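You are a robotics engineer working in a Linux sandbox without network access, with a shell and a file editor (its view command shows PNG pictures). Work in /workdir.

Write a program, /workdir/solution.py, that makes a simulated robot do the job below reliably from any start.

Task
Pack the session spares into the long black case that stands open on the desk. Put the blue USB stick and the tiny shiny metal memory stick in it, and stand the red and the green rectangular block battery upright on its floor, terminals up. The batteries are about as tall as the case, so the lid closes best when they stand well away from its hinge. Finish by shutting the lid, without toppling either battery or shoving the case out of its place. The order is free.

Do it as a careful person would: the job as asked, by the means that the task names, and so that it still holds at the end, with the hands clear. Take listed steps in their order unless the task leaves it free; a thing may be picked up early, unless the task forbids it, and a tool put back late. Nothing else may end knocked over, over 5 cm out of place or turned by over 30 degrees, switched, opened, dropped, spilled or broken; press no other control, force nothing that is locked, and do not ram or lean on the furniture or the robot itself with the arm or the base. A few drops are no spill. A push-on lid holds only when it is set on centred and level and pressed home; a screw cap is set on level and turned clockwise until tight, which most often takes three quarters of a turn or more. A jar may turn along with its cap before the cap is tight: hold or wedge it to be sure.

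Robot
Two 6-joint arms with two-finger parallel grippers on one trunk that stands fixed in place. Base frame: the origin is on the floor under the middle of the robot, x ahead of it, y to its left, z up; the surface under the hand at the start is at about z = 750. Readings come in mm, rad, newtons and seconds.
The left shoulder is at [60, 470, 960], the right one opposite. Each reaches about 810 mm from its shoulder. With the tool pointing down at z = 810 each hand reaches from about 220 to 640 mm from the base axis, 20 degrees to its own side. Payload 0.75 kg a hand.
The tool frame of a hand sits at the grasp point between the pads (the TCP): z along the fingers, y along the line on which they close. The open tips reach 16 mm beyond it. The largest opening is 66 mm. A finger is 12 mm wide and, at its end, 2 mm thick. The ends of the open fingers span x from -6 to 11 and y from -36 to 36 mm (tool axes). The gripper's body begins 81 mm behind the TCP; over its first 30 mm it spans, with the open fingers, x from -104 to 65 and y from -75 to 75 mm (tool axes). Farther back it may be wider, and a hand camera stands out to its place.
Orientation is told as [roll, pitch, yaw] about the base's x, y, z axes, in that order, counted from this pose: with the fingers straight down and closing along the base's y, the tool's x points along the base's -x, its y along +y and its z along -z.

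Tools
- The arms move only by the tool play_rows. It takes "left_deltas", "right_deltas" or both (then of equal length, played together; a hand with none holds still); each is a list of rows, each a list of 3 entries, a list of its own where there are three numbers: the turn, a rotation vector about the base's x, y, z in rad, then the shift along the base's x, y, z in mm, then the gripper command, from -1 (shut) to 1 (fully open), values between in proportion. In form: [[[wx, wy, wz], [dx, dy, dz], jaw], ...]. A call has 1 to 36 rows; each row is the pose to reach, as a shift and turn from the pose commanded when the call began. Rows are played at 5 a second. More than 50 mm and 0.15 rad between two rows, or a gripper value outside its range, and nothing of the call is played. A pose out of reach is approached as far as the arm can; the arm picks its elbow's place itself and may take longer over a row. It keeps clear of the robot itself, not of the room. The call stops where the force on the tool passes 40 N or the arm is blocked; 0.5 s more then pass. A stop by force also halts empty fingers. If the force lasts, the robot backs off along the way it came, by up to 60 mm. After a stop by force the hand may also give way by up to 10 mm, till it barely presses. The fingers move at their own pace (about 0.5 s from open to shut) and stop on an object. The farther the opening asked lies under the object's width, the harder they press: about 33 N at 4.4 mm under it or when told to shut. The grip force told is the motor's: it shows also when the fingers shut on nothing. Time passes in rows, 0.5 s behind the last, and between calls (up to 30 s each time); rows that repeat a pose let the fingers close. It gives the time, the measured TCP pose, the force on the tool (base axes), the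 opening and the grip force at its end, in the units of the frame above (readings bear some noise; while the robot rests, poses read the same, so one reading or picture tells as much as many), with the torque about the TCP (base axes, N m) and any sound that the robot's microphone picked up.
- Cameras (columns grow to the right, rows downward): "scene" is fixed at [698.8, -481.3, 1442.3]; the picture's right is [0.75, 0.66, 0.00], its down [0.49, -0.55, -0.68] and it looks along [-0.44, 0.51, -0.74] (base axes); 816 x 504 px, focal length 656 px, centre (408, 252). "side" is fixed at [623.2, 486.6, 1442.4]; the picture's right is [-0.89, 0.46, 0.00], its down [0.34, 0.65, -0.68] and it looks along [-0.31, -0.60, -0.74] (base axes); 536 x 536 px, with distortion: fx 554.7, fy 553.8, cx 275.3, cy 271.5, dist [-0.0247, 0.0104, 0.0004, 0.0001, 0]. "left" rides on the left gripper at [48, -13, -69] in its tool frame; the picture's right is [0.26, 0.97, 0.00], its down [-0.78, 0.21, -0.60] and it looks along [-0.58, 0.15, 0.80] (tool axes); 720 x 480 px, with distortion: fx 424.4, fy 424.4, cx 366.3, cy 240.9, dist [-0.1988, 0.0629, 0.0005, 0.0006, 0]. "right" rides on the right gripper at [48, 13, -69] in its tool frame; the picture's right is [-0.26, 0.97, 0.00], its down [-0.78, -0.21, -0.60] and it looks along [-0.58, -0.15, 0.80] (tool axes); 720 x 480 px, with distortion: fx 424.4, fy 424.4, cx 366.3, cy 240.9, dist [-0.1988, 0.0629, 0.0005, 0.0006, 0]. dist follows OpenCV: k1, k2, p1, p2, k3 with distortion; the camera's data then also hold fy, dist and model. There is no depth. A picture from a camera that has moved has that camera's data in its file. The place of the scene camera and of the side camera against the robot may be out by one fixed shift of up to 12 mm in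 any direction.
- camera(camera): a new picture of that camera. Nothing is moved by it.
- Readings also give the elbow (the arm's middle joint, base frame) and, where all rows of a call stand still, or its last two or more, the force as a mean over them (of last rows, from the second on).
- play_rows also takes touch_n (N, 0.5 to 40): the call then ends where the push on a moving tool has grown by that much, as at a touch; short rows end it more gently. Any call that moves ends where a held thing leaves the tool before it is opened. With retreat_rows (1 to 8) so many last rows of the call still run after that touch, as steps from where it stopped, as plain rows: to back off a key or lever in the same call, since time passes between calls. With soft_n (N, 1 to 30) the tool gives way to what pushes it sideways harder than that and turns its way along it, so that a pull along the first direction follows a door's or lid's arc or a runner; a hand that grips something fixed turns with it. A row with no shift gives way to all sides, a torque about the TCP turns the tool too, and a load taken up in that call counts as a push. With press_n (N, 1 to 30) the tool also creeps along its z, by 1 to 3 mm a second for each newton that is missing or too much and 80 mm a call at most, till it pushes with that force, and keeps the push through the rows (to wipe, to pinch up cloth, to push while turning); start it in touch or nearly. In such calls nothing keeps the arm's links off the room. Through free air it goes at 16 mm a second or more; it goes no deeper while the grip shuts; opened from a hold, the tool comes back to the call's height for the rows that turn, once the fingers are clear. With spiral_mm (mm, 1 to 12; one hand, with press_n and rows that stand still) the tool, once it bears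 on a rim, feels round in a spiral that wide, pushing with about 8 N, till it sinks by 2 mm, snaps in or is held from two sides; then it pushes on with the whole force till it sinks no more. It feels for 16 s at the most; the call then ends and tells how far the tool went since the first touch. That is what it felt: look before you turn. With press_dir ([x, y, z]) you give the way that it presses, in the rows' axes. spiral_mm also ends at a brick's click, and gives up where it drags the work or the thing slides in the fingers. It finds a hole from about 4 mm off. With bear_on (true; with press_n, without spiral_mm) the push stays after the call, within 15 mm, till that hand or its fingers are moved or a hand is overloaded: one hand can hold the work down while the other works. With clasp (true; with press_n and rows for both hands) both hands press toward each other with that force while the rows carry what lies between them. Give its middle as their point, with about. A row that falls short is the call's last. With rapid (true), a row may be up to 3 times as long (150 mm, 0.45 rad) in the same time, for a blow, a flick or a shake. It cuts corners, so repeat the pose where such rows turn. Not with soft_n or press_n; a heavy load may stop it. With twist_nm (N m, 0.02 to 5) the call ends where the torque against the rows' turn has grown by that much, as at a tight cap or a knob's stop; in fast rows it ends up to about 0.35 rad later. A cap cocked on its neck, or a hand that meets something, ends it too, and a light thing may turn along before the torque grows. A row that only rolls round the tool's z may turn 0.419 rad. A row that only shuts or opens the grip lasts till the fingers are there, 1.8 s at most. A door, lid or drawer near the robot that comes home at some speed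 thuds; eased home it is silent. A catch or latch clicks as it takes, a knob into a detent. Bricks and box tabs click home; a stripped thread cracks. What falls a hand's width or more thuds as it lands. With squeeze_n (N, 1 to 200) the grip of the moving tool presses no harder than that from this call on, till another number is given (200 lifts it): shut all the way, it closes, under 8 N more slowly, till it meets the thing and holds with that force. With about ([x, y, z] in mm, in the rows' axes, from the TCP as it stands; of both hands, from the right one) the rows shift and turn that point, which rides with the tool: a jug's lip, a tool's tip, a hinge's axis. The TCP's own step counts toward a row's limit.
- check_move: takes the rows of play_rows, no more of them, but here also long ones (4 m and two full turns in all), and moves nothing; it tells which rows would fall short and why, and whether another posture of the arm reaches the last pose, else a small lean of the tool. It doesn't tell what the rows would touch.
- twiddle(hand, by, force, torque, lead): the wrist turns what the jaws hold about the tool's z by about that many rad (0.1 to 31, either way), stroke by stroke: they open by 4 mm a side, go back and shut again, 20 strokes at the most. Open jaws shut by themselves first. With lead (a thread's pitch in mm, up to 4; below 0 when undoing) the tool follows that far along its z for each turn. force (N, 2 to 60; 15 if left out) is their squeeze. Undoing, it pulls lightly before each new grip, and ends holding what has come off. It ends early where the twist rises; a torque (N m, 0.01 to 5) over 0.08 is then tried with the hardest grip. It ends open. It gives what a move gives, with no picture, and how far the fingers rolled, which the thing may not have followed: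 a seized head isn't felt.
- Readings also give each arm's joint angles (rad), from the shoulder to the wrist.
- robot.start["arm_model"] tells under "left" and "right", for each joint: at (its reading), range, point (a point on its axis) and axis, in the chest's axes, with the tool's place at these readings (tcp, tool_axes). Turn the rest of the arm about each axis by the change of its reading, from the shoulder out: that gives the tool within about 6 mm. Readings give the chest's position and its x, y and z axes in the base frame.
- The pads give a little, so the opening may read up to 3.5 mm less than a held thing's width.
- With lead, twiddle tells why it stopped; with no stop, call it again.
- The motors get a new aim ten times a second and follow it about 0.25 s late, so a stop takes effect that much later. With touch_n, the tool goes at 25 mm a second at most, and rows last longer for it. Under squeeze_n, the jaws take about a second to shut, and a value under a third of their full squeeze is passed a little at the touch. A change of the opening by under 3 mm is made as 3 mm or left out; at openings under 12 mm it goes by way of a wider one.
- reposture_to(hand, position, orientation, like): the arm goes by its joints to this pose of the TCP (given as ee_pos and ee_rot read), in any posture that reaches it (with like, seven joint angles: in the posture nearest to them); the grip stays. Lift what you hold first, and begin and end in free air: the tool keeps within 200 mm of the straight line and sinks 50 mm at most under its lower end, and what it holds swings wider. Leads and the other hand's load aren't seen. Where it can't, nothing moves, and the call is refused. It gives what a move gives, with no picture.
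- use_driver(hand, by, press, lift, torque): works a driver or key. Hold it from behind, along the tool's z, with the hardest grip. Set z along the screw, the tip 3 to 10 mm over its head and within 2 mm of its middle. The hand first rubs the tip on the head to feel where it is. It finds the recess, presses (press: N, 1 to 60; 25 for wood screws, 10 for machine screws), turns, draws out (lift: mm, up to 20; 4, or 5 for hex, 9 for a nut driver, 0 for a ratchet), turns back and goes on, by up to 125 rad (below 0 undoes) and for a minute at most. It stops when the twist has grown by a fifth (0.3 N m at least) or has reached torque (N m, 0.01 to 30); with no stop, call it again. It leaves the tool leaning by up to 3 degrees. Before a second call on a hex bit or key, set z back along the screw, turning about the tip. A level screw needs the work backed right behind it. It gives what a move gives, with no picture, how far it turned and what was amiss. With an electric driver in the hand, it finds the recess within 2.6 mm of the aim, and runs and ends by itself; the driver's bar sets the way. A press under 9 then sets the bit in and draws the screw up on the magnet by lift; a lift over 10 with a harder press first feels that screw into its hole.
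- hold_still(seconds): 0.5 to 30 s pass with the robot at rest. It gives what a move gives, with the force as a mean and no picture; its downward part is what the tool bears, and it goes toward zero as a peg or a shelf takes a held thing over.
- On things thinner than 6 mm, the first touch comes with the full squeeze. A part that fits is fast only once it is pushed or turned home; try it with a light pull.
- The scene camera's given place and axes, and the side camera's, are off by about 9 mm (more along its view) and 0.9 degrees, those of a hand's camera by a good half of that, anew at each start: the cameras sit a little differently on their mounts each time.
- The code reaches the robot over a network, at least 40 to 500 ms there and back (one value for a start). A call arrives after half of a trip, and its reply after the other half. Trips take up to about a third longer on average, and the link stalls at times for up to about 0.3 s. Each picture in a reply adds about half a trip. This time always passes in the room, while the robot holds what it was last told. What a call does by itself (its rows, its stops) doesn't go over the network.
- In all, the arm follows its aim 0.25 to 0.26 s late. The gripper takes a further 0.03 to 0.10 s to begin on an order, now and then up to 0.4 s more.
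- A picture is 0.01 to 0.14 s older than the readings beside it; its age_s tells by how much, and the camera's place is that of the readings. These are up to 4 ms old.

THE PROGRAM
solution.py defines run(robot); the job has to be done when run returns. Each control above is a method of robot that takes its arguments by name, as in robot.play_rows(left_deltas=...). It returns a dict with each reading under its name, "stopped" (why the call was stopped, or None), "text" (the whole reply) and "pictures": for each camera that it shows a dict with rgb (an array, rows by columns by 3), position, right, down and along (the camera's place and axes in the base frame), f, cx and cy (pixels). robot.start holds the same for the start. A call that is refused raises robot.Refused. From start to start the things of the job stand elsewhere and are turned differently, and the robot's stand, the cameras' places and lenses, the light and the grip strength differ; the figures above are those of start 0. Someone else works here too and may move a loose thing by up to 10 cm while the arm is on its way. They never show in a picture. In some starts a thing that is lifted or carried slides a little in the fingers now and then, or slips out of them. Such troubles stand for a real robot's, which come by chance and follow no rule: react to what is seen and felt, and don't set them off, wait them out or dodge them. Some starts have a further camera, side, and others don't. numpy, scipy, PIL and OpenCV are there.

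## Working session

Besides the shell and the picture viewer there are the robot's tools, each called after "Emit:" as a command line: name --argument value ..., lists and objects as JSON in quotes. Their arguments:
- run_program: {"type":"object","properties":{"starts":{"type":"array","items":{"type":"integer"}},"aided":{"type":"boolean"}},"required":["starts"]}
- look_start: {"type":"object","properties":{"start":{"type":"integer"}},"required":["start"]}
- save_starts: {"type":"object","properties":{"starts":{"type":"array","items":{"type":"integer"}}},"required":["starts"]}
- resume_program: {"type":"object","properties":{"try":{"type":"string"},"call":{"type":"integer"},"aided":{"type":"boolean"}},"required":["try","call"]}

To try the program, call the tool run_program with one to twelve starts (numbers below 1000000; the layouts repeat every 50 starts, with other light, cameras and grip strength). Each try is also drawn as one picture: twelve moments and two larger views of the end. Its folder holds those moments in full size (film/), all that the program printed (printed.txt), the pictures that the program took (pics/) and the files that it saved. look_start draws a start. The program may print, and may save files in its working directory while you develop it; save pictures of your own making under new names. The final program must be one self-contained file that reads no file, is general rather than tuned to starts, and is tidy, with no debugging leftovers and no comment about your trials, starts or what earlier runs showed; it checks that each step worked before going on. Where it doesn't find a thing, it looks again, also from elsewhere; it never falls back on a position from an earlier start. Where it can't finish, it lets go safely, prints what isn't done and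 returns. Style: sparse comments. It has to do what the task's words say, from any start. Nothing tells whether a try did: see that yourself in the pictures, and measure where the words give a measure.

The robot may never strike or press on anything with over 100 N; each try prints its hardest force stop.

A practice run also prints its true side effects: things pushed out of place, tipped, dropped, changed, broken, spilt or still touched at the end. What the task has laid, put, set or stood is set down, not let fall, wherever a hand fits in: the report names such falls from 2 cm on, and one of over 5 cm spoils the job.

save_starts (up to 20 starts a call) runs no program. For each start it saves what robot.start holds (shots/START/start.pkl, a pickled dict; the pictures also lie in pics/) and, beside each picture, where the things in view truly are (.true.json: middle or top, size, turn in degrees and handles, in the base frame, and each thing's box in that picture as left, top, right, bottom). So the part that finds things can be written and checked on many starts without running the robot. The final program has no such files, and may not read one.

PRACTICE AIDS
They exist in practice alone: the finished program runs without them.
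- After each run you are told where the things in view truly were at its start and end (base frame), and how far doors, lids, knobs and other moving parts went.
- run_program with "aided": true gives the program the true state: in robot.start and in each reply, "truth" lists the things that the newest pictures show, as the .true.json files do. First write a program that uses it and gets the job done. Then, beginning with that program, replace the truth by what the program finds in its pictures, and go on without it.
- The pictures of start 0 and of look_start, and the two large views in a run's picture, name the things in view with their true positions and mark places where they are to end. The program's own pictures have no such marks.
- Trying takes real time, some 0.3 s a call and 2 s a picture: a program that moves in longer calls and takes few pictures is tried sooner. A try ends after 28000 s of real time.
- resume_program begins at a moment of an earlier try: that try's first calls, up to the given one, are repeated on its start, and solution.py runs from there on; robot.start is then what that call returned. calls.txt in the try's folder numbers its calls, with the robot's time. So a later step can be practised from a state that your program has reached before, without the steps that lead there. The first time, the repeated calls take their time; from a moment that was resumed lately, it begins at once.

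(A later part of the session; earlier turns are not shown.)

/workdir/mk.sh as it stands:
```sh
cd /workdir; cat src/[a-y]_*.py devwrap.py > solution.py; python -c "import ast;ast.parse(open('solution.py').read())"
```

```bash
cd /workdir && cat src/e_plan.py
```

```text
PLINTH = Box([0, 0, 780], [320, 1400, 110])
LONGEST_SPAN = 588.0
HOVER, LOOSE, EMPTY, SLIDE = 65.0, 9.0, 2.0, 24.0
ASTRIDE = 28.0
LID_LOW, LID_PLAY = np.radians(9), np.radians(5)


def probes(load, step, caution):
    """Points on the hand and its load: place, share of the opening that shifts it, and margin to keep."""
    rows = []
    for side in (-1, 1):
        finger = finger_points(0, side, step)
        rows.append(np.insert(np.vstack([finger, finger.reshape(2, -1, 3).mean(0)]), 3, side / 2, 1))
    rows = np.vstack(rows + [np.insert(box.surface(3.6 * step), 3, 0, 1) for box in GRIPPER])
    rows = np.c_[rows, 1.5 + 0.07 * caution * (TIP_Z - rows[:, 2])]
    return np.vstack([rows] + ([np.insert(load.surface(1.4 * step), [3, 3], [0, 1.5], 1)] if load else []))


class Space:
    """Tells how freely an arm, maybe with a load, moves among the things on the desk."""

    def __init__(self, scene, arm, thing=None, load=None, lid_angle=None, lid=True):
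        self.scene, self.arm = scene, arm
        self.fine, self.coarse = probes(load, 5, scene.caution), probes(load, 22, scene.caution)
        other = scene.rig.pose(scene.rig.other(arm))
        self.solids = [PLINTH] + [box.moved(*other).grown(15) for box in GRIPPER]
        self.solids += [item.box for item in scene.things if item.box and item is not thing]
        self.solids += scene.case.walls() + [scene.case.opened(lid_angle).lid()] * lid
        self.bounds = [(corners.min(0) - 35, corners.max(0) + 35) for corners in map(Box.corners, self.solids)]

    def room(self, q, gap, landing=False, rough=False):
        """The least distance to anything, beyond the margins; when landing, the tips and the load may touch down."""
        points = self.coarse if rough else self.fine
        margins = np.r_[points[:, 4], [34] * 6]
        ground = np.where(landing & (margins < 3.5), -np.inf, DESK - 6 * landing)
        R, p, _, joints = self.arm.chain(q.reshape(-1, 6))
        spread = R[..., 1] * np.broadcast_to(gap, q.shape[:-1]).reshape(-1, 1)
        frames, least = np.concatenate([R, spread[..., None], p[..., None]], 2).swapaxes(0, 1), np.zeros(len(p))
        forearm = np.linspace(joints[:, 4].T, joints[:, 2].T, 6, axis=-1)
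        for part in np.array_split(np.arange(len(p)), len(p) * len(points) // 20000 + 1):
            cloud = np.concatenate([frames[:, part] @ np.insert(points[:, :4], 4, 1, 1).T, forearm[:, part]], 2)
            columns = np.float32(cloud).reshape(3, -1)
            distance = self.scene.clutter_distance(columns)
            low, high = columns.min(1, initial=1e4), columns.max(1, initial=-1e4)
            for solid, (start, end) in zip(self.solids, self.bounds):
                if (start < high).all() and (end > low).all():
                    distance = np.minimum(distance, solid.distance(columns))
            least[part] = (np.minimum(distance.reshape(cloud.shape[1:]), cloud[2] - ground) - margins).min(1)
        return least.reshape(q.shape[:-1])

    def strokes(self, q, gap, costs):
        """Of many short paths, those that are free, the cheapest first, as (cost, index)."""
        def tightness(room):
            return np.where(room > 0, 2.5 * ramp(room, 8, 0) ** 2, np.inf)

        smooth = np.abs(np.diff(q, axis=1)).max((1, 2)) < 0.4
        costs, gap = np.where(smooth, costs + strain(self.arm, q).max(1), np.inf), np.broadcast_to(gap, len(q))
        order, waiting = np.argsort(costs)[:np.isfinite(costs).sum()], []
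        # each is checked roughly first, and in full only when it comes to the top
        while len(order) or waiting:
            if len(order) and (not waiting or costs[order[0]] < waiting[0][0]):
                part, order = order[:200], order[200:]
                guesses = costs[part] + tightness(self.room(q[part, -1], gap[part], True, True))
                waiting = sorted(waiting + [(guess, i, False) for guess, i in zip(guesses, part) if guess < np.inf])
                continue
            cost, i, checked = heapq.heappop(waiting)
            if checked:
                yield cost, i
            elif (cost := costs[i] + tightness(self.room(q[i], gap[i], True).min())) < np.inf:
                heapq.heappush(waiting, (cost, i, True))

    def route(self, start, goal, gap):
        """Joint angles from start to goal, by the shortest and lowest free way through sampled poses."""
        arm, ends = self.arm, np.array([start, goal])
        end_room, end_p = self.room(ends, gap), arm.chain(ends)[1]

        def free(q):
            away = np.linalg.norm(arm.chain(q)[1][:, None] - end_p, axis=-1)
            return self.room(q, gap) > np.minimum(12, (end_room - 1.5 + 0.2 * away).min(1))

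        def passable(a, b):
            path = resample(arm, np.array([a, b]), 10, 0.08)
            return np.isfinite(strain(arm, path[1:-1], 0.5)).all() and free(path[::4]).all() and free(path).all()

        random, nodes, known = np.random.default_rng(0), ends, {}
        for count, wide in ((0, 0), (120, 0.6), (400, 1.3)):
            R, p = arm.chain(start + np.clip(random.uniform(-0.3, 1.3, (count, 1)), 0, 1) * (goal - start))[:2]
            q = arm.solve(turn(random.normal(0, 0.2 * wide, (count, 3))) @ R,
                          p + wide * random.uniform([-150, -150, -20], [150, 150, 170], (count, 3)))
            q = q[np.isfinite(strain(arm, q))]
            nodes = np.vstack([nodes, q[free(q)]]) if len(q) else nodes
            p = arm.chain(nodes)[1]
            lengths = np.linalg.norm(p[:, None] - p, axis=-1) + 60 * np.abs(nodes[:, None] - nodes).max(-1) + 20
            lengths *= 1 + (p[:, None, 2] + p[:, 2] - 2 * DESK) / 400
            for _ in range(250):
                for edge, good in known.items():
                    lengths[edge] *= good
                before, way = dijkstra(lengths, indices=1, return_predecessors=True)[1], [0]
                while before[way[-1]] >= 0:
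                    way.append(before[way[-1]])
                if way[-1] != 1:
                    break
                for a, b in zip(way, way[1:]):
                    if (a, b) not in known:
                        known[a, b] = known[b, a] = passable(nodes[a], nodes[b])
                    if not known[a, b]:
                        break
                else:
                    return nodes[way[1:]]
        raise Trouble(f"no free way for the {arm.name} arm")


def strain(arm, q, caution=1.0):
    """A cost for postures near the ends of the arm's range; infinite beyond them."""
    read = q - arm.errors[:6]
    spare = np.minimum(read - arm.range[:, 0], arm.range[:, 1] - read).min(-1)
    bend, pitch = np.moveaxis(((q - arm.zero) * arm.signs)[..., [2, 4]], -1, 0)
    upper, fore, _ = arm.lengths
    span = np.sqrt(upper ** 2 + fore ** 2 + 2 * upper * fore * np.cos(bend))
    cost = 2 * ramp(span, 520, LONGEST_SPAN) ** 2 + ramp(pitch, 0.7, 0.3) ** 2 + ramp(spare, 0.35, 0.08) ** 2
    return np.where((caution * span < LONGEST_SPAN) & (pitch > 0.3 * caution) & (spare > 0.08 * caution), cost, np.inf)


def travel(scene, arm, paths):
    """The largest turn of a joint from where the arm is now to the start of each path."""
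    return np.abs(paths[:, 0] - scene.rig.joints(arm)).max(1)


def straight(arm, R, p, back):
    """Joint angles along straight lines that end at tool poses and begin by a vector back from them."""
    return arm.solve(R[..., None, :, :], p[..., None, :] + np.linspace(1, 0, 6)[:, None] * back[..., None, :])


def lowest(R, points):
    return (points @ R.swapaxes(-1, -2))[..., 2].min(-1)


def tips(gap):
    return np.array([[x, y, TIP_Z] for x in FINGER[0, 1:3] for y in (-gap / 2 - 2, gap / 2 + 2)])


class Grasp:
    """A way to take a thing: the path in, the opening on it, and its width and block once the pads have squared it."""

    def __init__(self, arm, thing, path, opening, slant, width, load, cost):
        self.arm, self.thing, self.path, self.opening = arm, thing, path, opening
        self.slant, self.width, self.load, self.cost = slant, width, load, cost
        self.posture = thing.box.R


def grasps(scene, arm, thing, lid_angle=None):
    """The ways in which an arm can take a thing, the best first."""
    box = thing.box
    wide, long = sorted(np.argsort(np.abs(box.R[2]))[:2], key=lambda k: box.half[k])
    length, width, height = 2 * box.half[long], 2 * box.half[wide], 2 * np.abs(box.R[2]) @ box.half
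    upright, thin = height > length, height < 10
    # the turns, rolls and shifts to try, and how much of each is still easy
    if thin:
        choices, easy = (np.r_[-60:61:12, 90], np.r_[-12:13:6], [0, -11, 11]), (0.6, 7, 14)
    elif upright:
        choices, easy = (np.r_[-30:121:15], [0, -9, 9], [4, 14]), (0.4, 9, 10)
    else:
        choices, easy = ([-30, -15, 0, 15, 30, 90], np.r_[-18:19:9], [0, -9, 9]), (0.4, 9, 14)
    askew, roll, shift, flip, tilt = combinations(*choices, [0, 180], np.arange(-48, 49, 6))
    across = askew > (60 if thin else 45)
    slant = np.radians(askew - 90 * across)
    widths = np.where(across, length, width)
    openings = widths / np.cos(slant) + (12 if thin else 20) * np.abs(np.tan(slant)) + 8 + 8 * scene.caution
    costs = ((np.c_[slant, roll, shift] / easy) ** 2).sum(1) + (tilt / 45) ** 2 + across * (0.6 + 3 * (slant != 0))
    costs[(openings > WIDEST) | (np.abs(slant) > (1.1 if thin else 0.6))] = np.inf
    costs[thin & across & ((roll != 0) | (shift != 0))] = np.inf
    heading = np.arctan2(box.R[1, long], box.R[0, long]) + np.radians(flip + askew)
    R = yawed(heading) @ rolled(np.radians(roll)) @ pitched(np.radians(tilt)) @ DOWNWARD
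    spots = box.centre + np.outer(shift, UP if upright else box.R[:, long])
    p = spots - R @ [TIP_X, 0, TIP_Z - min(height / 3, 10)]
    if not upright:
        p[:, 2] = box.centre[2] - height / 2 + np.clip(0.5 * height - 3, 0, 4) - lowest(R, tips(width + 10))
    q = straight(arm, R, p, -HOVER * R[..., 2])
    costs += 0.15 * travel(scene, arm, q)
    # a toppled battery is taken from its terminals' end, so that it can be stood up
    costs += 3 * thing.toppled() * (1 + R[..., 2] @ box.R[:, 2]) ** 2
    for cost, i in Space(scene, arm, thing, None, lid_angle).strokes(q, openings, costs):
        tipped = turn(thing.standing * np.radians(roll[i]) * yawed(heading[i])[:, 0])
        squared = box.moved(np.eye(3), -spots[i]).moved(tipped @ yawed(slant[i]), spots[i] - p[i])
        yield Grasp(arm, thing, q[i], openings[i], slant[i], widths[i], squared.moved(R[i].T, 0), cost)


def crowding(scene, stick, spots, directions):
    """A cost for laying a stick so that it reaches into the batteries' half of the case or lies on the other stick."""
    points = spots + np.multiply.outer(np.linspace(-0.5, 0.5, 7) * stick.size[0], directions)
    costs = 5 * ramp((scene.battery_side * scene.case.local(points)[..., 1]).max(0), -15, 15)
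    for other in scene.things:
        if other.packed:
            costs += 2 * (other.box.distance(points.reshape(-1, 3).T).reshape(7, -1).min(0) < stick.size[1] / 2 + 3)
    return costs


def set_down(scene, grasp, spots, costs, posture):
    """The best path to put a held thing on one of some spots in a posture, as (cost, path); None if there is none."""
    arm, thing, load = grasp.arm, grasp.thing, grasp.load
    step, leans = (10, [0]) if thing.standing else (15, [0, -15, 15, -30, 30, -45, 45])
    spot, yaw, lean, along = combinations(range(len(spots)), np.radians(np.arange(0, 360, step)), leans, [0, 1])
    spot = spot.astype(int)
    R = scene.case.R @ yawed(yaw) @ posture @ load.R.T @ pitched(np.radians(lean))
    p = spots[spot] - R @ load.centre
    p[:, 2] = spots[spot, 2] - lowest(R, np.vstack([load.corners(), tips(grasp.width)]))
    back = np.where(along[:, None] > 0, -R[..., 2], UP)
    q = straight(arm, R, p, back * (RIM + SLIDE + 8 - spots[spot, 2:]) / np.maximum(back[:, 2:], 0.3))
    costs = costs[spot] + (lean / 20) ** 2 + 0.1 * along + 0.15 * np.abs(q[:, 0] - grasp.path[0]).max(1)
    costs += 4 * thing.standing * (posture[2, 2] < 0.5) * (1 + R @ load.R[:, 2] @ unit(spots[0] - arm.shoulder))
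    if scene.case.holds(spots[0]) and not thing.standing:
        costs += crowding(scene, thing, spots[spot], unit(R @ load.R[:, 0] * [1, 1, 0]))
    costs[(back[:, 2] < 0.5) | (R[:, 2, 2] > -0.4) | (along * back[:, 2] > 0.97)] = np.inf
    space = Space(scene, arm, thing, load, LID_OPEN if scene.case.angle < 1 else None)
    for cost, i in space.strokes(q, grasp.width + LOOSE, costs):
        return cost, q[i]


def berths(scene, thing):
    """Spots on the case's floor and their costs: sticks in one half, batteries in the other and far from the hinge."""
    x, y = combinations([-22, -18, -14, -10, -6] if thing.standing else [-6, 0, 6], np.arange(-80, 81, 10))
    spots = scene.case.point(np.c_[x, scene.battery_side * y, np.full(len(x), FLOOR)])
    if not thing.standing:
        return spots, (y + 80) / 50, np.eye(3)
    packed = [other for other in scene.things if other.packed]
    costs = (80 - y) / 50 if any(other.standing for other in packed) else ((y - 25) / 14) ** 2
    for distance in (other.box.distance(spots.T) for other in packed if not other.standing):
        costs += np.where(distance > 20, 8 * ramp(distance, 32, 12), np.inf)
    return spots, costs + ((x + 24) / 14) ** 2, np.eye(3)


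def lid_sweep(scene, arm, start, end):
    """The best path of an arm whose fingers slip astride its end of the lid, swing it and slip off."""
    angles = np.r_[np.linspace(start, end + LID_PLAY * (end > start), 13), end]
    flip, dip, veer, radius = combinations([1, -1], np.radians([22, 28, 34]), np.radians(np.r_[-30:31:10]), [88, 78])
    z = np.stack([np.sin(veer) * np.cos(dip), -arm.side * np.cos(veer) * np.cos(dip), -np.sin(dip)], -1)[:, None]
    lids = pitched(np.r_[[start] * 3, angles, [end] * 3])
    outward = arm.side * (103 + np.r_[45, 30, 15, 0 * angles, 15, 30, 45])
    spots = HINGE + 3 * lids[..., 2] - radius[:, None, None] * lids[..., 0] + np.outer(outward, [0, 1, 0])
    y = unit(lids[..., 2] - z * dot(lids[..., 2], z)[..., None]) * flip[:, None, None]
    R = scene.case.R @ np.stack([np.cross(y, z), y, z + 0 * y], -1)
    q = arm.solve(R, scene.case.point(spots) - R @ [TIP_X, 0, TIP_Z - 11])
    costs = (veer / 0.4) ** 2 + np.abs(dip - 0.49) * 3 + (88 - radius) / 20 + 0.1 * travel(scene, arm, q)
    for cost, i in Space(scene, arm, lid=False).strokes(q, ASTRIDE, costs):
        return cost, q[i]


def drag(scene, arm, thing, lid_angle):
    """The best path on which shut fingertips come down on a stick, draw it out past the case's end and lift off."""
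    x, yaw, tilt, roll = combinations([0, 25], np.r_[0:360:15], np.r_[-60:61:10], np.r_[-30:31:10])
    R = yawed(np.radians(yaw)) @ rolled(np.radians(roll)) @ pitched(np.radians(tilt)) @ DOWNWARD
    top = thing.box.centre + thing.box.half[2] * UP
    local = scene.case.local(top)
    y = arm.side * max(195, arm.side * local[1] + 60)
    start = top - 2 * arm.side * scene.case.R[:, 1]
    spots = np.linspace(start, scene.case.point(np.c_[x + min(local[0], 110), y + 0 * x, top[2] + 0 * x]), 12, axis=1)
    spots = spots[:, np.r_[0, 0, 0, :12, 11, 11]] + np.outer(np.r_[6, 6, 6, [0] * 12, 15, 30], UP)
    spots[:, :2] -= R[:, None, :, 2] * [[HOVER], [HOVER / 2]]
    touch = np.c_[TIP_X - 4 * np.sign(R[:, 2, 0]), -2 * np.sign(R[:, 2, 1]), TIP_Z + 0 * x]
    q = arm.solve(R[:, None], spots - apply(R, touch)[:, None])
    costs = (tilt / 45) ** 2 + (roll / 30) ** 2 + x / 100 + abs(y - local[1]) / 100 + 0.15 * travel(scene, arm, q)
    for cost, i in Space(scene, arm, thing, None, lid_angle).strokes(q, 0, costs):
        return cost, q[i]


def desk_spots(scene, arm, posture):
    """Spots on the desk beside the case that an arm reaches with ease, and their costs."""
    x, y = combinations([-20, 15, 50], [190, 230, 270, 310])
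    return scene.case.point(np.c_[x, arm.side * y, np.full(len(x), DESK)]), np.abs(y - 230) / 80, posture


def vantage(scene, point, side):
    """The arm and joint angles for the best sight of a point from a side; None if there are none."""
    yaw, tilt, roll, far = combinations(np.arange(0, 360, 20), np.arange(-30, 31, 15), [-25, 0, 25], [1, 1.5])
    R = yawed(np.radians(yaw)) @ rolled(np.radians(roll)) @ pitched(np.radians(tilt)) @ DOWNWARD
    p = point - far[:, None] * (R @ [-45, 0, 125])
    sight = unit(p + R @ GRIPPER[2].centre - point)
    hidden = np.min([box.entry(point, sight) for box in scene.case.walls() + [scene.case.lid()]], axis=0) < 300
    options = []
    for arm in scene.rig.arms.values():
        q = np.repeat(arm.solve(R, p)[:, None], 2, 1)
        costs = np.where(hidden, np.inf, 8 * (1 - sight @ side) + 2 * far + 0.2 * travel(scene, arm, q))
        options += [(cost, arm, q[i, 0]) for cost, i in islice(Space(scene, arm).strokes(q, WIDEST + 20, costs), 1)]
    return min(options, key=lambda option: option[0])[1:] if options else None
```

```bash
cd /workdir && cat src/d_scene.py
```

```text
FLOOR, RIM = DESK + 5, DESK + 52
HINGE = np.array([50.0, 0.0, RIM])
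LID_WIDTH, LID_OPEN = 104.0, np.radians(115)
CELL = 6
SURE = 0.45


def outline_of(half):
    """Points on a block's twelve edges: place, direction, the two faces met there, and length stood for."""
    rows = []
    for k in range(3):
        along, b, c = np.roll(np.eye(3), -k, 0)
        count = min(int(half[k] / 3.5) + 1, 10)
        for t, first, second in product(0.85 * ((2 * np.arange(count) + 1) / count - 1), (b, -b), (c, -c)):
            rows.append(np.r_[(t * along + first + second) * half, along, first, second, 2 * half[k] / count])
    rows = np.array(rows)
    return rows[:, :3], rows[:, 3:6], rows[:, 6:9], rows[:, 9:12], rows[:, 12]


def contrast(view, box, outline, paint, reach, behind_case):
    """How much more paint lies inside than outside of a block's outline, by point; with weights and normals."""
    points, along, first, second, length = outline
    eye = (view.t - box.centre)[:, None] @ box.R
    normals = np.cross(along, unit(points - eye))
    on_outline = (dot(first, eye - points) > 0) != (dot(second, eye - points) > 0)
    weight = length * np.linalg.norm(normals, axis=-1) * on_outline
    normals = unit(normals) * np.sign(dot(normals, first + second))[..., None]
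    to_camera = box.R.transpose(0, 2, 1) @ view.R
    local = (points - eye) @ to_camera
    pixels = view.pixels(local)
    outward = view.pixels(local + normals @ to_camera) - pixels
    scale = np.linalg.norm(outward, axis=-1, keepdims=True)
    weight = weight * np.minimum(scale[..., 0], 3) * (sample(view.clear, pixels) > 0)
    if behind_case:
        weight = weight * (sample(view.depth, pixels / 3) > local[..., 2] - 3)
    outward = unit(outward) * np.maximum(reach * scale, 1.5)
    shades = sample(view.paints[paint], pixels + np.multiply.outer([-1, -0.4, 0.4, 1], outward)).astype(float)
    return (shades[0] + shades[1] - shades[2] - shades[3]) / 510, weight, normals


def crisp(slope, cross_slope, length):
    """How much of a stretch of this length along each row is a sharp edge."""
    edge = ramp(slope - 2 * cross_slope - ndimage.grey_opening(slope, (5, 1)), 0, 0.02)
    return np.abs(ndimage.uniform_filter(ndimage.maximum_filter(edge, (2 + (length < 20), 1)), (1, length - 3)))


def roughness(view, box):
    """How uneven the end of a battery is that its z points to: over 1 with terminals, under 1 without, 1 if unseen."""
    points = np.insert(np.mgrid[-40:41, -32:33].transpose(1, 2, 0) / 2, 2, 22, 2) @ box.R.T + box.centre
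    pixels = view.project(points)
    if unit(view.t - points[40, 32]) @ box.R[:, 2] < 0.45 or sample(view.clear, pixels).mean() < 0.8:
        return 1
    face = np.log(sample(blur(view.rgb.astype(np.float32), 0.9), pixels) + 12)
    return cv2.blur(np.abs(blur(face, 1.6) - blur(face, 3.2)).max(-1), (19, 37))[28:-28, 20:-20].min() / 0.031


class Fit:
    """Fits blocks, made from a few numbers by a function, to the outlines of one paint in several views."""

    def __init__(self, blocks, views, paint, behind_case=True, lowest=0.0):
        self.blocks, self.views, self.paint, self.behind_case, self.lowest = blocks, views, paint, behind_case, lowest
        self.outlines = None

    def terms(self, guesses, reach):
        boxes = self.blocks(guesses)
        self.outlines = self.outlines or [outline_of(box.half) for box in boxes]
        terms = []
        for box, outline in zip(boxes, self.outlines):
            high = box.centre[:, 2:] + box.R[:, 2] @ outline[0].T > self.lowest
            for view in self.views:
                rise, weight, normals = contrast(view, box, outline, self.paint, reach, self.behind_case)
                terms.append((rise, weight * high, normals))
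        return [np.concatenate(part, 1) for part in zip(*terms)]

    def scores(self, guesses, reach):
        rise, weight, _ = self.terms(guesses, reach)
        return dot(rise, weight) / (weight.sum(1) + 0.3 * weight.sum(1).max() + 10)

    def best(self, guesses, reach):
        return guesses[self.scores(guesses, reach).argmax()]

    def polish(self, guess, steps, reaches):
        """Climb by ever finer steps; steps are given for a reach of one mm."""
        moves = combinations(*[[0, -1, 1]] * len(guess)).T
        moves = moves[np.abs(moves).sum(1) <= 3] * steps
        for reach in reaches:
            for _ in range(6):
                before, guess = guess, self.best(guess + reach * moves, max(reach, 1.5))
                if np.array_equal(before, guess):
                    break
        return guess

    def quality(self, guess):
        """From 0 to 1: how well the outline shows, its worst side counting for half."""
        rise, weight, normals = (part[0] for part in self.terms(guess[None], 4.0))
        sides = np.hstack([normals[:, :2], -normals[:, :2]]).argmax(1)
        by_side = (np.bincount(sides, rise * weight, 4) + 2) / (np.bincount(sides, weight, 4) + 5)
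        return (rise @ weight / (weight.sum() + 15) + by_side.min()) / 2


class Case:
    """The case: its x runs from the front to the hinge, and its lid's angle is 0 when shut."""

    def __init__(self, numbers):
        x, y, yaw, self.angle = self.numbers = np.asarray(numbers, float)
        self.R, self.p = yawed(yaw), np.array([x, y, 0 * x]).T

    def opened(self, angle):
        return self if angle is None else Case([*self.numbers[:3], angle])

    def point(self, local):
        return np.asarray(local, float) @ self.R.T + self.p

    def local(self, points):
        return (points - self.p) @ self.R

    def body(self):
        return Box([0, 0, (DESK + RIM) / 2], [100, 220, RIM - DESK]).moved(self.R, self.p)

    def lid(self):
        shut = Box([-LID_WIDTH / 2, 0, 3], [LID_WIDTH, 220, 6])
        return shut.moved(pitched(self.angle), HINGE).moved(self.R, self.p)

    def walls(self):
        walls = [Box([47.5 * a, 107.5 * b, (DESK + RIM) / 2], [5 + 95 * abs(b), 5 + 215 * abs(a), RIM - DESK])
                 for a, b in ((1, 0), (-1, 0), (0, 1), (0, -1))]
        return [wall.moved(self.R, self.p) for wall in walls]

    def holds(self, points):
        return (np.abs((points[..., :2] - self.p[:2]) @ self.R[:2, :2]) < [46, 106]).all(-1)


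class Thing:
    """One of the things to pack. shown is the size of its upper part that has the paint."""

    def __init__(self, name, paint, size, shown, standing=False):
        self.name, self.paint, self.standing = name, paint, standing
        self.size, self.shown = np.array(size, float), shown
        self.postures = [np.eye(3), rolled(np.pi / 2), pitched(np.pi / 2)][:3 if standing else 1]
        self.box, self.tries = None, 0
        self.packed = self.tumbled = self.doubtful = False

    def height(self, posture):
        return np.abs(posture[2]) @ self.size

    def posture(self):
        return max(self.postures, key=lambda posture: abs(posture[2] @ self.box.R[2]))

    def toppled(self):
        return self.standing and self.box.R[2, 2] < 0.5

    def settled(self, box, base):
        """Its block after it is let go on a level; a stick let go at a slant lies down flat."""
        R = box.R if self.standing else yawed(np.arctan2(box.R[1, 0], box.R[0, 0]))
        return Box([*box.centre[:2], base + self.height(R) / 2], self.size, R)


class Scene:
    """What is known of the desk, from the views."""

    def __init__(self, rig):
        self.rig, self.case, self.case_pixels, self.clutter = rig, None, {}, None
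        self.caution, self.tolerance, self.lid_handled, self.battery_side = 1.0, 0.025, False, 0
        self.things = [Thing("the red battery", "red", [26, 18, 48], [25.5, 17, 46], True),
                       Thing("the green battery", "green", [26, 18, 48], [25, 17, 46], True),
                       Thing("the USB stick", "blue", [70, 18, 9], [44, 16.5, 2]),
                       Thing("the memory stick", "grey", [40, 12, 5], [39.5, 11.5, 0.2])]

    def mask_robot(self, view):
        solids = []
        for arm in self.rig.arms.values():
            if arm is not view.arm:
                q = joints_of(view.reading, arm)
                R, p, _, points = arm.chain(q + arm.offsets(q))
                gap = view.reading[arm.name + "_finger_gap"]
                parts = [finger_points(gap, side) for side in (-1, 1)] + [box.corners() for box in GRIPPER]
                solids += [part @ R.T + p for part in parts]
                solids += [np.vstack([points[k] + 38 * CUBE, points[k + 1] + 38 * CUBE]) for k in (1, 2, 3)]
        clear = ~(view.own_fingers(8) | view.cover(solids, 3))
        view.clear = cv2.erode(clear.astype(np.uint8), disk(3), borderValue=0)
        rows, cols = np.mgrid[:clear.shape[0]:3, :clear.shape[1]:3]
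        view.sight = view.rays(np.c_[cols.ravel(), rows.ravel()]).reshape(rows.shape + (3,)).astype(np.float32)

    def mask_case(self, view):
        depth = np.min([box.entry(view.t, view.sight) for box in self.case.walls() + [self.case.lid()]], axis=0)
        view.depth = cv2.erode(depth.astype(np.float32), disk(1))

    def find_case(self, views):
        def tops(guesses):
            case = Case(guesses.T)
            return [Box([0, 0, RIM - 1], [100, 220, 2]).moved(case.R, case.p), case.lid()]

        def blocks(guesses):
            case = Case(guesses.T)
            return [case.body().grown(-0.75), case.lid().grown(-0.75)]

        rough, fine = Fit(tops, views, "grey", False), Fit(blocks, views, "black", False, RIM - 7)
        grid = combinations(np.arange(240, 621, 20), np.arange(-200, 201, 20), [-0.3, 0, 0.3], [LID_OPEN]).T
        steps = [1, 1, 0.006, 0.012 * self.lid_handled]
        if self.case and not self.case_moved(views):
            guess = self.case.numbers
        else:
            nearby = combinations(np.arange(-66, 67, 6), np.arange(-24, 25, 8), [-0.05, 0, 0.05], [0]).T
            guess = fine.best(rough.polish(rough.best(grid, 22), steps, [12, 6, 3]) + nearby, 6)
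        guess = fine.polish(guess, steps, [6, 3, 1.5, 0.7])
        say("case", guess * [1, 1, 57.3, 57.3], 100 * fine.scores(guess[None], 4.0)[0])
        if fine.scores(guess[None], 4.0)[0] < 0.05:
            raise Trouble("the open case was not found")
        before, self.case = self.case, Case(guess)
        for thing in self.things:
            if thing.packed:
                thing.box = thing.box.moved(before.R.T, -before.p @ before.R).moved(self.case.R, self.case.p)
        self.case_pixels = {view.name: view.cover([self.case.body().corners()]) * view.clear
                            * (view.paints["black"] > 128) for view in views if not view.arm}

    def case_moved(self, views):
        """Whether the fixed cameras now see the desk where they saw the case."""
        bared = total = 0
        for view in views:
            if view.name in self.case_pixels:
                watched = cv2.erode(self.case_pixels[view.name], disk(3)) * view.clear > 0
                bared += (np.max(list(view.paints.values()), axis=0)[watched] < 100).sum()
                total += watched.sum()
        say("watch", 100 * bared / (total + 500), total)
        return bared > self.tolerance * (total + 500)

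    def lid_down(self, views):
        """Whether the catch has clicked, or the lid hides the batteries that stand in the case."""
        shows = []
        for view, thing in product(views, [thing for thing in self.things if thing.packed and thing.standing]):
            top = view.cover([thing.box.corners()[1::2] - 3 * UP], 2) & (view.clear > 0)
            shows.append((view.paints[thing.paint][top] > 128).sum() > 0.2 * top.sum() + 10)
        say("shows", np.int32(shows))
        return self.rig.clicked or (shows and not any(shows))

    def fit_thing(self, thing, posture, spot, views):
        """The thing in one posture near a spot: how well it fits, from 0 to 1, and its block."""
        inside = self.case.holds(spot)
        base, height = FLOOR if inside else DESK, thing.height(posture)
        level = base + (height / 2 - posture[2, 2] if thing.standing else 0.6 * height)
        fit = Fit(lambda g: [Box(np.insert(g[:, :2], 2, level, 1), thing.shown, yawed(g[:, 2]) @ posture)],
                  views, thing.paint, lowest=inside * (base + height - 20))
        guess = np.r_[spot[:2], 0]
        for reach, count, finer in ((7, 8, [3.5, 1.75]), (3, 12, [1.5, 0.75, 0.5])):
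            nearby = combinations([-reach, 0, reach], [-reach, 0, reach], np.arange(count) * np.pi / count).T
            guess = fit.polish(fit.best(guess + nearby, reach), [1, 1, 0.05], finer)
        box = Box([*guess[:2], base + height / 2], thing.size, yawed(guess[2]) @ posture)
        bonus = 0.3 * self.terminals(thing, box, views) if inside and height > 40 else 0
        return fit.quality(guess) + bonus, box

    def trace(self, thing, views):
        """Like fit_thing, for bare metal on the case's floor, of which only the crisp edges show."""
        length, width = np.int32(thing.size[:2] // 2)
        grid = np.insert(np.mgrid[-115:116, -115:116].transpose(1, 2, 0), 2, FLOOR + thing.size[2], 2)
        found, others = [(0, None)], [other.box for other in self.things if other.box and other is not thing]
        for view in views:
            if view.t[2] > FLOOR + 220:
                continue
            light = blur(colours_of(view.rgb.astype(np.float32) + 12)[0], 1.2)
            for R in yawed(np.radians(np.arange(0, 180, 4))):
                points = grid @ R.T + self.case.p
                pixels = view.project(points)
                floor = sample(view.clear, pixels) * self.case.holds(points)
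                along, across = np.abs(np.gradient(sample(light, pixels))) * floor
                ends, sides = crisp(along, across, 2 * width), crisp(across.T, along.T, 2 * length).T
                score = np.sqrt(np.roll(sides, width, 1) * np.roll(sides, -width, 1))
                score *= (1 + np.roll(ends, length, 0) + np.roll(ends, -length, 0)) / 3
                points = points.reshape(-1, 3)
                score = score.ravel() * np.all([box.distance(points.T) > 4 for box in others], axis=0)
                centre = points[score.argmax()] - thing.size[2] / 2 * UP
                found.append((score.max() - 0.1, Box(centre, thing.size, R)))
        return max(found, key=lambda item: item[0])

    def refit(self, thing, views):
        """How well a thing shows where it is thought to be, and its block as seen."""
        if thing.paint == "grey" and self.case.holds(thing.box.centre):
            return self.trace(thing, views)
        quality, box = self.fit_thing(thing, thing.posture(), thing.box.centre, views)
        return quality, box if box.R[:, 2] @ thing.box.R[:, 2] > 0 else box.flipped()

    def terminals(self, thing, box, views):
        """From 0 to 1: how clearly both terminals show on the end of a battery that its z points to."""
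        top = box.centre + 22 * box.R[:, 2]
        marks = [[x + dx, dy, 0] for x in (-6.4, 6.4) for dx, dy in ((0, 0), (1.2, 0), (-1.2, 0), (0, 1.2), (0, -1.2))]
        marks += [[x, y, 0] for x in (-7, 0, 7) for y in (-6, 6)]
        x, y, yaw = combinations(range(-9, 10), range(-9, 10), [-0.2, 0, 0.2])
        points = top + (marks @ yawed(yaw) + np.c_[x, y, 0 * x][:, None]) @ box.R.T
        scores = []
        for view in views:
            pixels, depth = view.project(points), (top - view.t) @ view.R[:, 2]
            in_sight = depth < min(sample(view.depth, view.project(top) / 3) + 5, 240)
            if in_sight and sample(view.clear, pixels).mean() > 0.8 and unit(view.t - top) @ box.R[:, 2] > 0.45:
                light, warm, red = colours_of(sample(blur(view.rgb.astype(np.float32), 0.9), pixels))
                tints = tint_of(warm, red) * (1 if thing.paint == "red" else -1)
                around, odd = np.sort(tints[:, 10:], 1), np.abs(light - np.median(light[:, 10:], 1)[:, None])
                paler = (around[:, 1] - tints[:, :10].reshape(-1, 2, 5).mean(-1).max(1)) / (np.abs(around[:, 3]) + 0.15)
                shining = odd[:, :10].reshape(-1, 2, 5).mean(-1).min(1) - 2 * odd[:, 10:].mean(1)
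                marked = np.maximum(ramp(paler, 0, 0.7), 0.3 * ramp(shining, 0, 0.15))
                scores.append((marked * sample(view.paints[thing.paint], pixels[:, 10:]).mean(1) / 255).max())
        say('terminals', scores)
        return max(scores, default=0)

    def spots(self, paint, level, views):
        """Small patches of a paint on a level plane, the likeliest first."""
        total, weight = np.zeros(MAP_SHAPE, np.float32), np.full(MAP_SHAPE, 0.5, np.float32)
        for view in views:
            seen = view.clear * cv2.resize((view.reach(level) < view.depth).astype(np.uint8), view.clear.shape[::-1])
            total += view.flatten(view.paints[paint] * seen, level) / np.float32(255)
            weight += view.flatten(seen, level)
        share = (total / weight) ** 2
        patchy = blur(share, 4) - (2 if paint == "grey" else 1) * blur(share, 13)
        peaks = np.argwhere((patchy == cv2.dilate(patchy, np.ones((25, 25)))) & (patchy > 0.03))
        peaks = peaks[np.argsort(-patchy[tuple(peaks.T)])] + MAP_ORIGIN
        return peaks[np.linalg.norm(peaks - self.case.p[:2], axis=1) < 520]

    def search(self, thing, views):
        """The block of the best candidate for a thing; None if there is no good one."""
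        metal = thing.paint == "grey"
        found = [self.trace(thing, views) if metal else (0, None)]
        for posture in thing.postures:
            spots = self.spots(thing.paint, DESK + 0.65 * thing.height(posture), views)
            spots = spots[~self.case.holds(spots)][:12] if metal else spots[:3]
            found += [self.fit_thing(thing, posture, spot, views) for spot in spots]
        quality, box = max(found, key=lambda item: item[0])
        say("find", thing.name, [(q, b and b.centre) for q, b in sorted(found, key=lambda item: -item[0])[:2]])
        return box if quality > SURE + 0.1 * metal else None

    def map_clutter(self, views):
        """Distances to whatever else stands on the desk, on a coarse grid: space that no view sees the desk through."""
        known = [box.corners() for box in [self.case.body(), self.case.lid()] + [t.box for t in self.things if t.box]]
        marks = []
        for view in views:
            odd = np.max([view.paints[name] for name in ("grey", "red", "green")], axis=0) > 70
            odd &= view.paints["blue"] < 128
            fresh = view.clear * ~view.cover(known, 6)
            marks.append(np.dstack([fresh * odd, fresh * ~odd]).astype(np.uint8))

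        def votes(height):
            cells = np.s_[CELL // 2::CELL, CELL // 2::CELL]
            return np.moveaxis(sum(view.flatten(mark, DESK + height)[cells] for view, mark in zip(views, marks)), -1, 0)

        odd, bare = votes(0)
        patches = ndimage.label((bare > 1) & (bare > 3 * odd))[0]
        desk = (patches == 1 + np.bincount(patches.ravel())[1:].argmax()).astype(np.uint8)
        below = desk = cv2.erode(cv2.fillConvexPoly(0 * desk, cv2.convexHull(cv2.findNonZero(desk)), 1), disk(2))
        front = MAP_ORIGIN[0] + CELL * np.median(desk.argmax(0)[desk.any(0)])
        for view, mark in zip(views, marks):
            on_desk = view.t[0] + view.sight[..., 0] * view.reach(DESK) > front
            mark *= cv2.resize(on_desk.astype(np.uint8), mark.shape[1::-1])[..., None]
        levels = []
        for height in CELL * np.arange(0.5, 22):
            odd, bare = votes(height)
            levels.append((odd >= 2) & (odd > (1.5 if height < 40 else 4) * bare) & (below * desk > 0))
            below = cv2.dilate(np.any(levels[-3:], axis=0).astype(np.uint8), disk(1))
        filled = np.logical_or.accumulate(levels[::-1])[::-1]
        self.clutter = CELL * (ndimage.distance_transform_edt(~np.pad(filled, ((0, 12), (0, 0), (0, 0)))) - 0.5)

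    def clutter_distance(self, columns):
        x, y, z = ((columns - np.float32([*MAP_ORIGIN, DESK])[:, None]) / CELL).astype(np.int32)
        return self.clutter.ravel()[np.ravel_multi_index((z, x, y), self.clutter.shape, "clip")]
```

```bash
cd /workdir && cat src/c_rig.py; cat devwrap.py; cat chk.py
```

```text
class Rig:
    """Moves the arms along paths of true joint angles, and takes calibrated pictures."""

    # how far a joint trails its command: by friction, and by its share of the hand's weight
    FRICTION = np.array([3, 16.5, 6.5, 2.4, 3, 4]) / 1000
    SAG = np.array([0, -16, -3, -19, -14, 0]) / 1000

    def __init__(self, robot):
        self.robot, self.reading = robot, robot.start
        self.arms = {name: Arm(name, robot.start) for name in HANDS}
        self.calibration = Calibration(self.arms)
        self.fixed = [name for name in robot.start["pictures"] if name not in HANDS]
        self.clicked = False
        for arm in self.arms.values():
            arm.opening, arm.way = WIDEST, np.zeros(6)
            self.track(arm)
        for name in HANDS:
            self.calibration.add(View(name, robot.start["pictures"][name], self.reading, self.arms[name]))

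    def track(self, arm):
        """Reckon the commanded pose from the readings of an arm that rests in free air."""
        arm.goal = joints_of(self.reading, arm)
        arm.command = arm.goal + self.FRICTION * arm.way + self.SAG * arm.moments(arm.goal)

    def joints(self, arm):
        q = joints_of(self.reading, arm)
        return q + arm.offsets(q)

    def pose(self, arm):
        return arm.chain(self.joints(arm))[:2]

    def other(self, arm):
        return next(other for other in self.arms.values() if other is not arm)

    def gap(self, arm):
        return self.reading[arm.name + "_finger_gap"]

    def push(self, arm):
        return self.reading[arm.name + "_contact_force"][2]

    def commands(self, arm, path, step):
        """Commanded joint angles, row by row, that make the arm follow a path."""
        commands, way = [arm.command], arm.way
        goals = resample(arm, np.vstack([arm.goal, path - arm.offsets(path)]), step, min(step / 200, 0.11))
        for goal, change in zip(goals[1:], np.diff(goals, axis=0)):
            way = np.clip(way + change / 0.002, -1, 1)
            commands.append(goal + self.FRICTION * way + self.SAG * arm.moments(goal))
        arm.goal, arm.way = goals[-1], way
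        return resample(arm, np.array(commands), 45, 0.135)[1:]

    def send(self, rows, **options):
        try:
            self.reading = self.robot.play_rows(**{arm.name + "_deltas": rows[arm] for arm in rows}, **options)
        except self.robot.Refused as refusal:
            raise Trouble(f"a move was refused: {refusal}")
        self.clicked |= "click" in str(self.reading.get("heard"))
        if self.reading["stopped"]:
            for arm in rows:
                arm.goal = arm.command = joints_of(self.reading, arm)
                arm.way = np.clip(-self.SAG * arm.moments(arm.goal) / self.FRICTION, -1, 1)
            raise Trouble(self.reading["stopped"])

    def move(self, paths, step=25.0, touching=False, **options):
        """Play paths, with rows at most step mm apart; a move that ends touching keeps its push."""
        if not all(np.isfinite(path).all() for path in paths.values()):
            raise Trouble("a pose is out of reach")
        commands = {arm: self.commands(arm, np.atleast_2d(path), step) for arm, path in paths.items()}
        count = max(map(len, commands.values())) + 1
        for first in range(0, count, 36):
            rows = {}
            for arm, qs in commands.items():
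                part = qs[np.minimum(np.arange(first, min(first + 36, count)), len(qs) - 1)]
                R, p = arm.chain(np.vstack([arm.command, part]))[:2]
                turns, shifts = turn_of(R[1:] @ R[0].T), p[1:] - p[0]
                rows[arm] = [[list(w), list(d), jaw_of(arm.opening)] for w, d in zip(turns, shifts)]
                arm.command = part[-1]
            self.send(rows, **options)
            for arm in paths:
                if np.linalg.norm(arm.chain(arm.command)[1] - read_pose(self.reading, arm)[1]) > 65:
                    self.track(arm)
                    raise Trouble(f"the {arm.name} arm fell short")
        if not touching:
            for arm in paths:
                self.track(arm)

    def settle(self, arm, q, within=1.2):
        R, p = arm.chain(q)[:2]
        for _ in range(3):
            now_R, now_p = self.pose(arm)
            if np.linalg.norm(now_p - p) < within and np.linalg.norm(turn_of(now_R @ R.T)) < within / 100:
                break
            self.move({arm: q}, 8)

    def grip(self, arm, opening, rows=3):
        openings = np.r_[np.linspace(self.gap(arm), opening, rows + 1)[1:], opening]
        arm.opening = opening
        self.send({arm: [[[0.0] * 3, [0.0] * 3, jaw_of(width)] for width in openings]})

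    def look(self, name, refine=True):
        picture = self.robot.camera(camera=name)["pictures"][name]
        view = View(name, picture, self.reading, self.arms.get(name))
        self.calibration.add(view)
        if refine and view.arm:
            self.calibration.refine(view)
        return view

    def rest(self, arm):
        return arm.solve(aimed(-45 * arm.side), np.array([320, 380 * arm.side, DESK + 215]))

    def survey(self):
        """Look at the desk from several sides, calibrate with the pictures, and return those that could be placed."""
        arms, views = list(self.arms.values()), self.calibration.views
        calibrated = bool(self.calibration.matches)
        first = len(views) * calibrated
        for x, y, yaw, pitch in ((370, 230, 0, 0), (310, 250, 85, 0), (450, 250, 85, 0), (560, 230, 150, -20)):
            self.move({arm: arm.solve(aimed(-yaw * arm.side, 0, pitch), np.array([x, y * arm.side, DESK + 215]))
                       for arm in arms})
            for name in HANDS:
                self.look(name, calibrated)
        self.move({arm: self.rest(arm) for arm in arms})
        for name in list(HANDS) + self.fixed:
            self.look(name, calibrated)
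        if calibrated:
            return views[first:]
        self.calibration.restart()
        return [view for i, view in enumerate(views) if self.calibration.support(i)]


def jaw_of(opening):
    return float(np.clip(2 * opening / WIDEST - 1, -1, 1))


def resample(arm, path, step, angle):
    """A path of joint angles, filled in so that the tool's steps stay under a length and an angle."""
    R, p = arm.chain(path)[:2]
    turns = np.linalg.norm(turn_of(R[1:] @ R[:-1].transpose(0, 2, 1)), axis=1)
    turns = np.maximum(turns, 0.7 * np.abs(np.diff(path, axis=0)).max(1))
    counts = np.maximum(np.linalg.norm(np.diff(p, axis=0), axis=1) / step, turns / angle).astype(int) + 1
    return np.vstack([path[:1]] + [np.linspace(a, b, n + 1)[1:] for a, b, n in zip(path, path[1:], counts)])


import pickle,traceback,time as _time
np.set_printoptions(precision=1,suppress=True,linewidth=200)
OUT=open('out.txt','w')
def _f(x):
    if isinstance(x,(tuple,list)): return '('+' '.join(map(_f,x))+')'
    return '%.2f'%x if isinstance(x,(float,np.floating)) else str(x)
def say(*a): print('%3d %3.0fs'%(LOGGED.n,LOGGED.t),*map(_f,a),file=OUT,flush=True)
def _pack(r):
    r=dict(r)
    if r.get('pictures'): r['pictures']={c:dict(p,rgb=cv2.imencode('.png',np.asarray(p['rgb'],np.uint8))[1]) for c,p in r['pictures'].items()}
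    return r
class Logged:
    def __init__(s,robot):
        s._r=robot; s.start=robot.start; s.Refused=robot.Refused; s._f=open('log2.pkl','wb'); s.n=0; s.t=0; s.truth=robot.start.get('truth'); s.known={}
        pickle.dump(('start',{},_pack(robot.start)),s._f)
    def __getattr__(s,name):
        def call(**kw):
            r=getattr(s._r,name)(**kw); s.n+=1; s.t=r.get('t',s.t); s.truth=r.get('truth',s.truth)
            pickle.dump((name,kw,_pack(r)),s._f); s._f.flush()
            if r.get('stopped') or r.get('heard'): say('  !!',r.get('stopped'),r.get('heard'))
            if r.get('truth') and name!='camera': s.report(r)
            return r
        return call
    def report(s,r):
        job=globals().get('JOB')
        if not job or not job.scene.case: return
        for t in s.truth:
            if t['name']=='microphone case': s.case=np.r_[t['centre'][:2],0],yawed(np.radians(t['yaw']+90))
        if not hasattr(s,'case'): return
        g=job.grasp; keep=job.rig.reading; job.rig.reading=r
        est=job.scene.case.local(g.load.moved(*job.rig.pose(g.arm)).centre) if g else None
        job.rig.reading=keep
        for t in s.truth:
            if t['name'] in('block battery','usb stick','memory stick'):
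                c=(np.array(t['centre'])-s.case[0])@s.case[1]; key=(t['name'],*t['centre'],t['yaw'],t['tilt'])
                if key not in s.known:
                    s.known[key]=1; say('     T',t['name'][:5],c,t['yaw'],t['tilt'],'true-est',c-est if g else '')
            if t['name']=='microphone case' or 'lid' in t['name']:
                key=(t['name'],t['now']) if 'now' in t else (*t['centre'],t['yaw'])
                if key not in s.known: s.known[key]=1; say('     T',key)
_init=Job.__init__
def _ini(self,robot):
    global JOB
    _init(self,robot); JOB=self
Job.__init__=_ini
_run=run
def run(robot):
    global LOGGED
    LOGGED=Logged(robot)
    try: _run(LOGGED)
    except Exception: say(traceback.format_exc()); print('CRASH')
"""chk.py run-prefix: last inspection picture and the case crop just before the lid is shut"""
import sys,glob,json,cv2,numpy as np
ims=[]
for d in sorted(sum((glob.glob(f'runs/{a}*') for a in sys.argv[1:]),[])):
    P=sorted(glob.glob(d+'/pics/*.png')); H=[p for p in P if 'left' in p or 'right' in p][:-2]
    n=len({p.split('_')[-1] for p in P})-2; F=[p for p in P if 'scene' in p or 'side' in p][:-n][-n:]
    g=lambda im:(255*(im/255.)**.5).astype(np.uint8)
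    a=g(cv2.resize(cv2.imread(H[-1]),(300,200),interpolation=cv2.INTER_AREA))
    f=F[-1]; j=json.load(open(f[:-3]+'json')); im=cv2.imread(f)
    c=json.load(open(H[-1][:-3]+'json')); t=np.array(c['position']); al=np.array(c['along']); p=t+al*(790-t[2])/al[2]; p[1]-=60
    v=p-j['position']; u=np.array([v@j['right'],v@j['down']])/(v@j['along'])*j['f']+[j['cx'],j['cy']]
    k=200/(330*j['f']/np.linalg.norm(v))
    b=g(cv2.warpAffine(im,np.array([[k,0,100-k*u[0]],[0,k,100-k*u[1]]]),(200,200),flags=cv2.INTER_CUBIC))
    im=np.hstack([a,b]); cv2.putText(im,d.split('start')[1],(4,16),0,.6,(0,255,255),2); ims.append(im)
while len(ims)%3: ims.append(ims[0]*0)
cv2.imwrite('dev/m.png',np.vstack([np.hstack(ims[k:k+3]) for k in range(0,len(ims),3)]))
```

```bash
cd /workdir && sh mk.sh && cat runs/041_start94/printed.txt | head -30; ls runs/041_start94 runs/041_start94/film; cat p2c.py pq.py
```

```text
Starting over: the memory stick is not where it was
Starting over: the memory stick is not where it was
Starting over: the memory stick was missed
runs/041_start94:
calls.txt
film
film.png
pics
printed.txt
solution.py

runs/041_start94/film:
00_0s.png
01_63s.png
02_92s.png
03_141s.png
04_212s.png
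05_273s.png
06_347s.png
07_479s.png
08_631s.png
09_747s.png
10_813s.png
11_881s.png
"""p2c.py rundir from to: calls with picture numbers"""
import sys,glob
d=glob.glob('runs/'+sys.argv[1])[0]
P=[p.split('/')[-1][:-4] for p in sorted(glob.glob(d+'/pics/*.png')) if '/000_' not in p]
for l in open(d+'/calls.txt'):
    w=l.split()
    if not w[0].isdigit(): continue
    p=P.pop(0) if w[-1]=='camera' else ''
    if int(sys.argv[2])<=int(w[0])<=int(sys.argv[3]): print(w[0],w[1],p,end=' | ')
import sys,glob,cv2,numpy as np
ims=[]
for a in sys.argv[2:]:
    run,idx=a.split(':')
    for i in idx.split(','):
        f=glob.glob(f'runs/{run}/pics/{int(i):03d}_*.png')[0]; im=cv2.resize(cv2.imread(f),(360,240),interpolation=cv2.INTER_AREA); im=(255*(im/255.)**.7).astype(np.uint8)
        cv2.putText(im,i,(4,14),0,.5,(0,255,255)); ims.append(im)
n=int(sys.argv[1])
while len(ims)%n: ims.append(ims[0]*0)
cv2.imwrite('dev/m.png',np.vstack([np.hstack(ims[k:k+n]) for k in range(0,len(ims),n)]))
```

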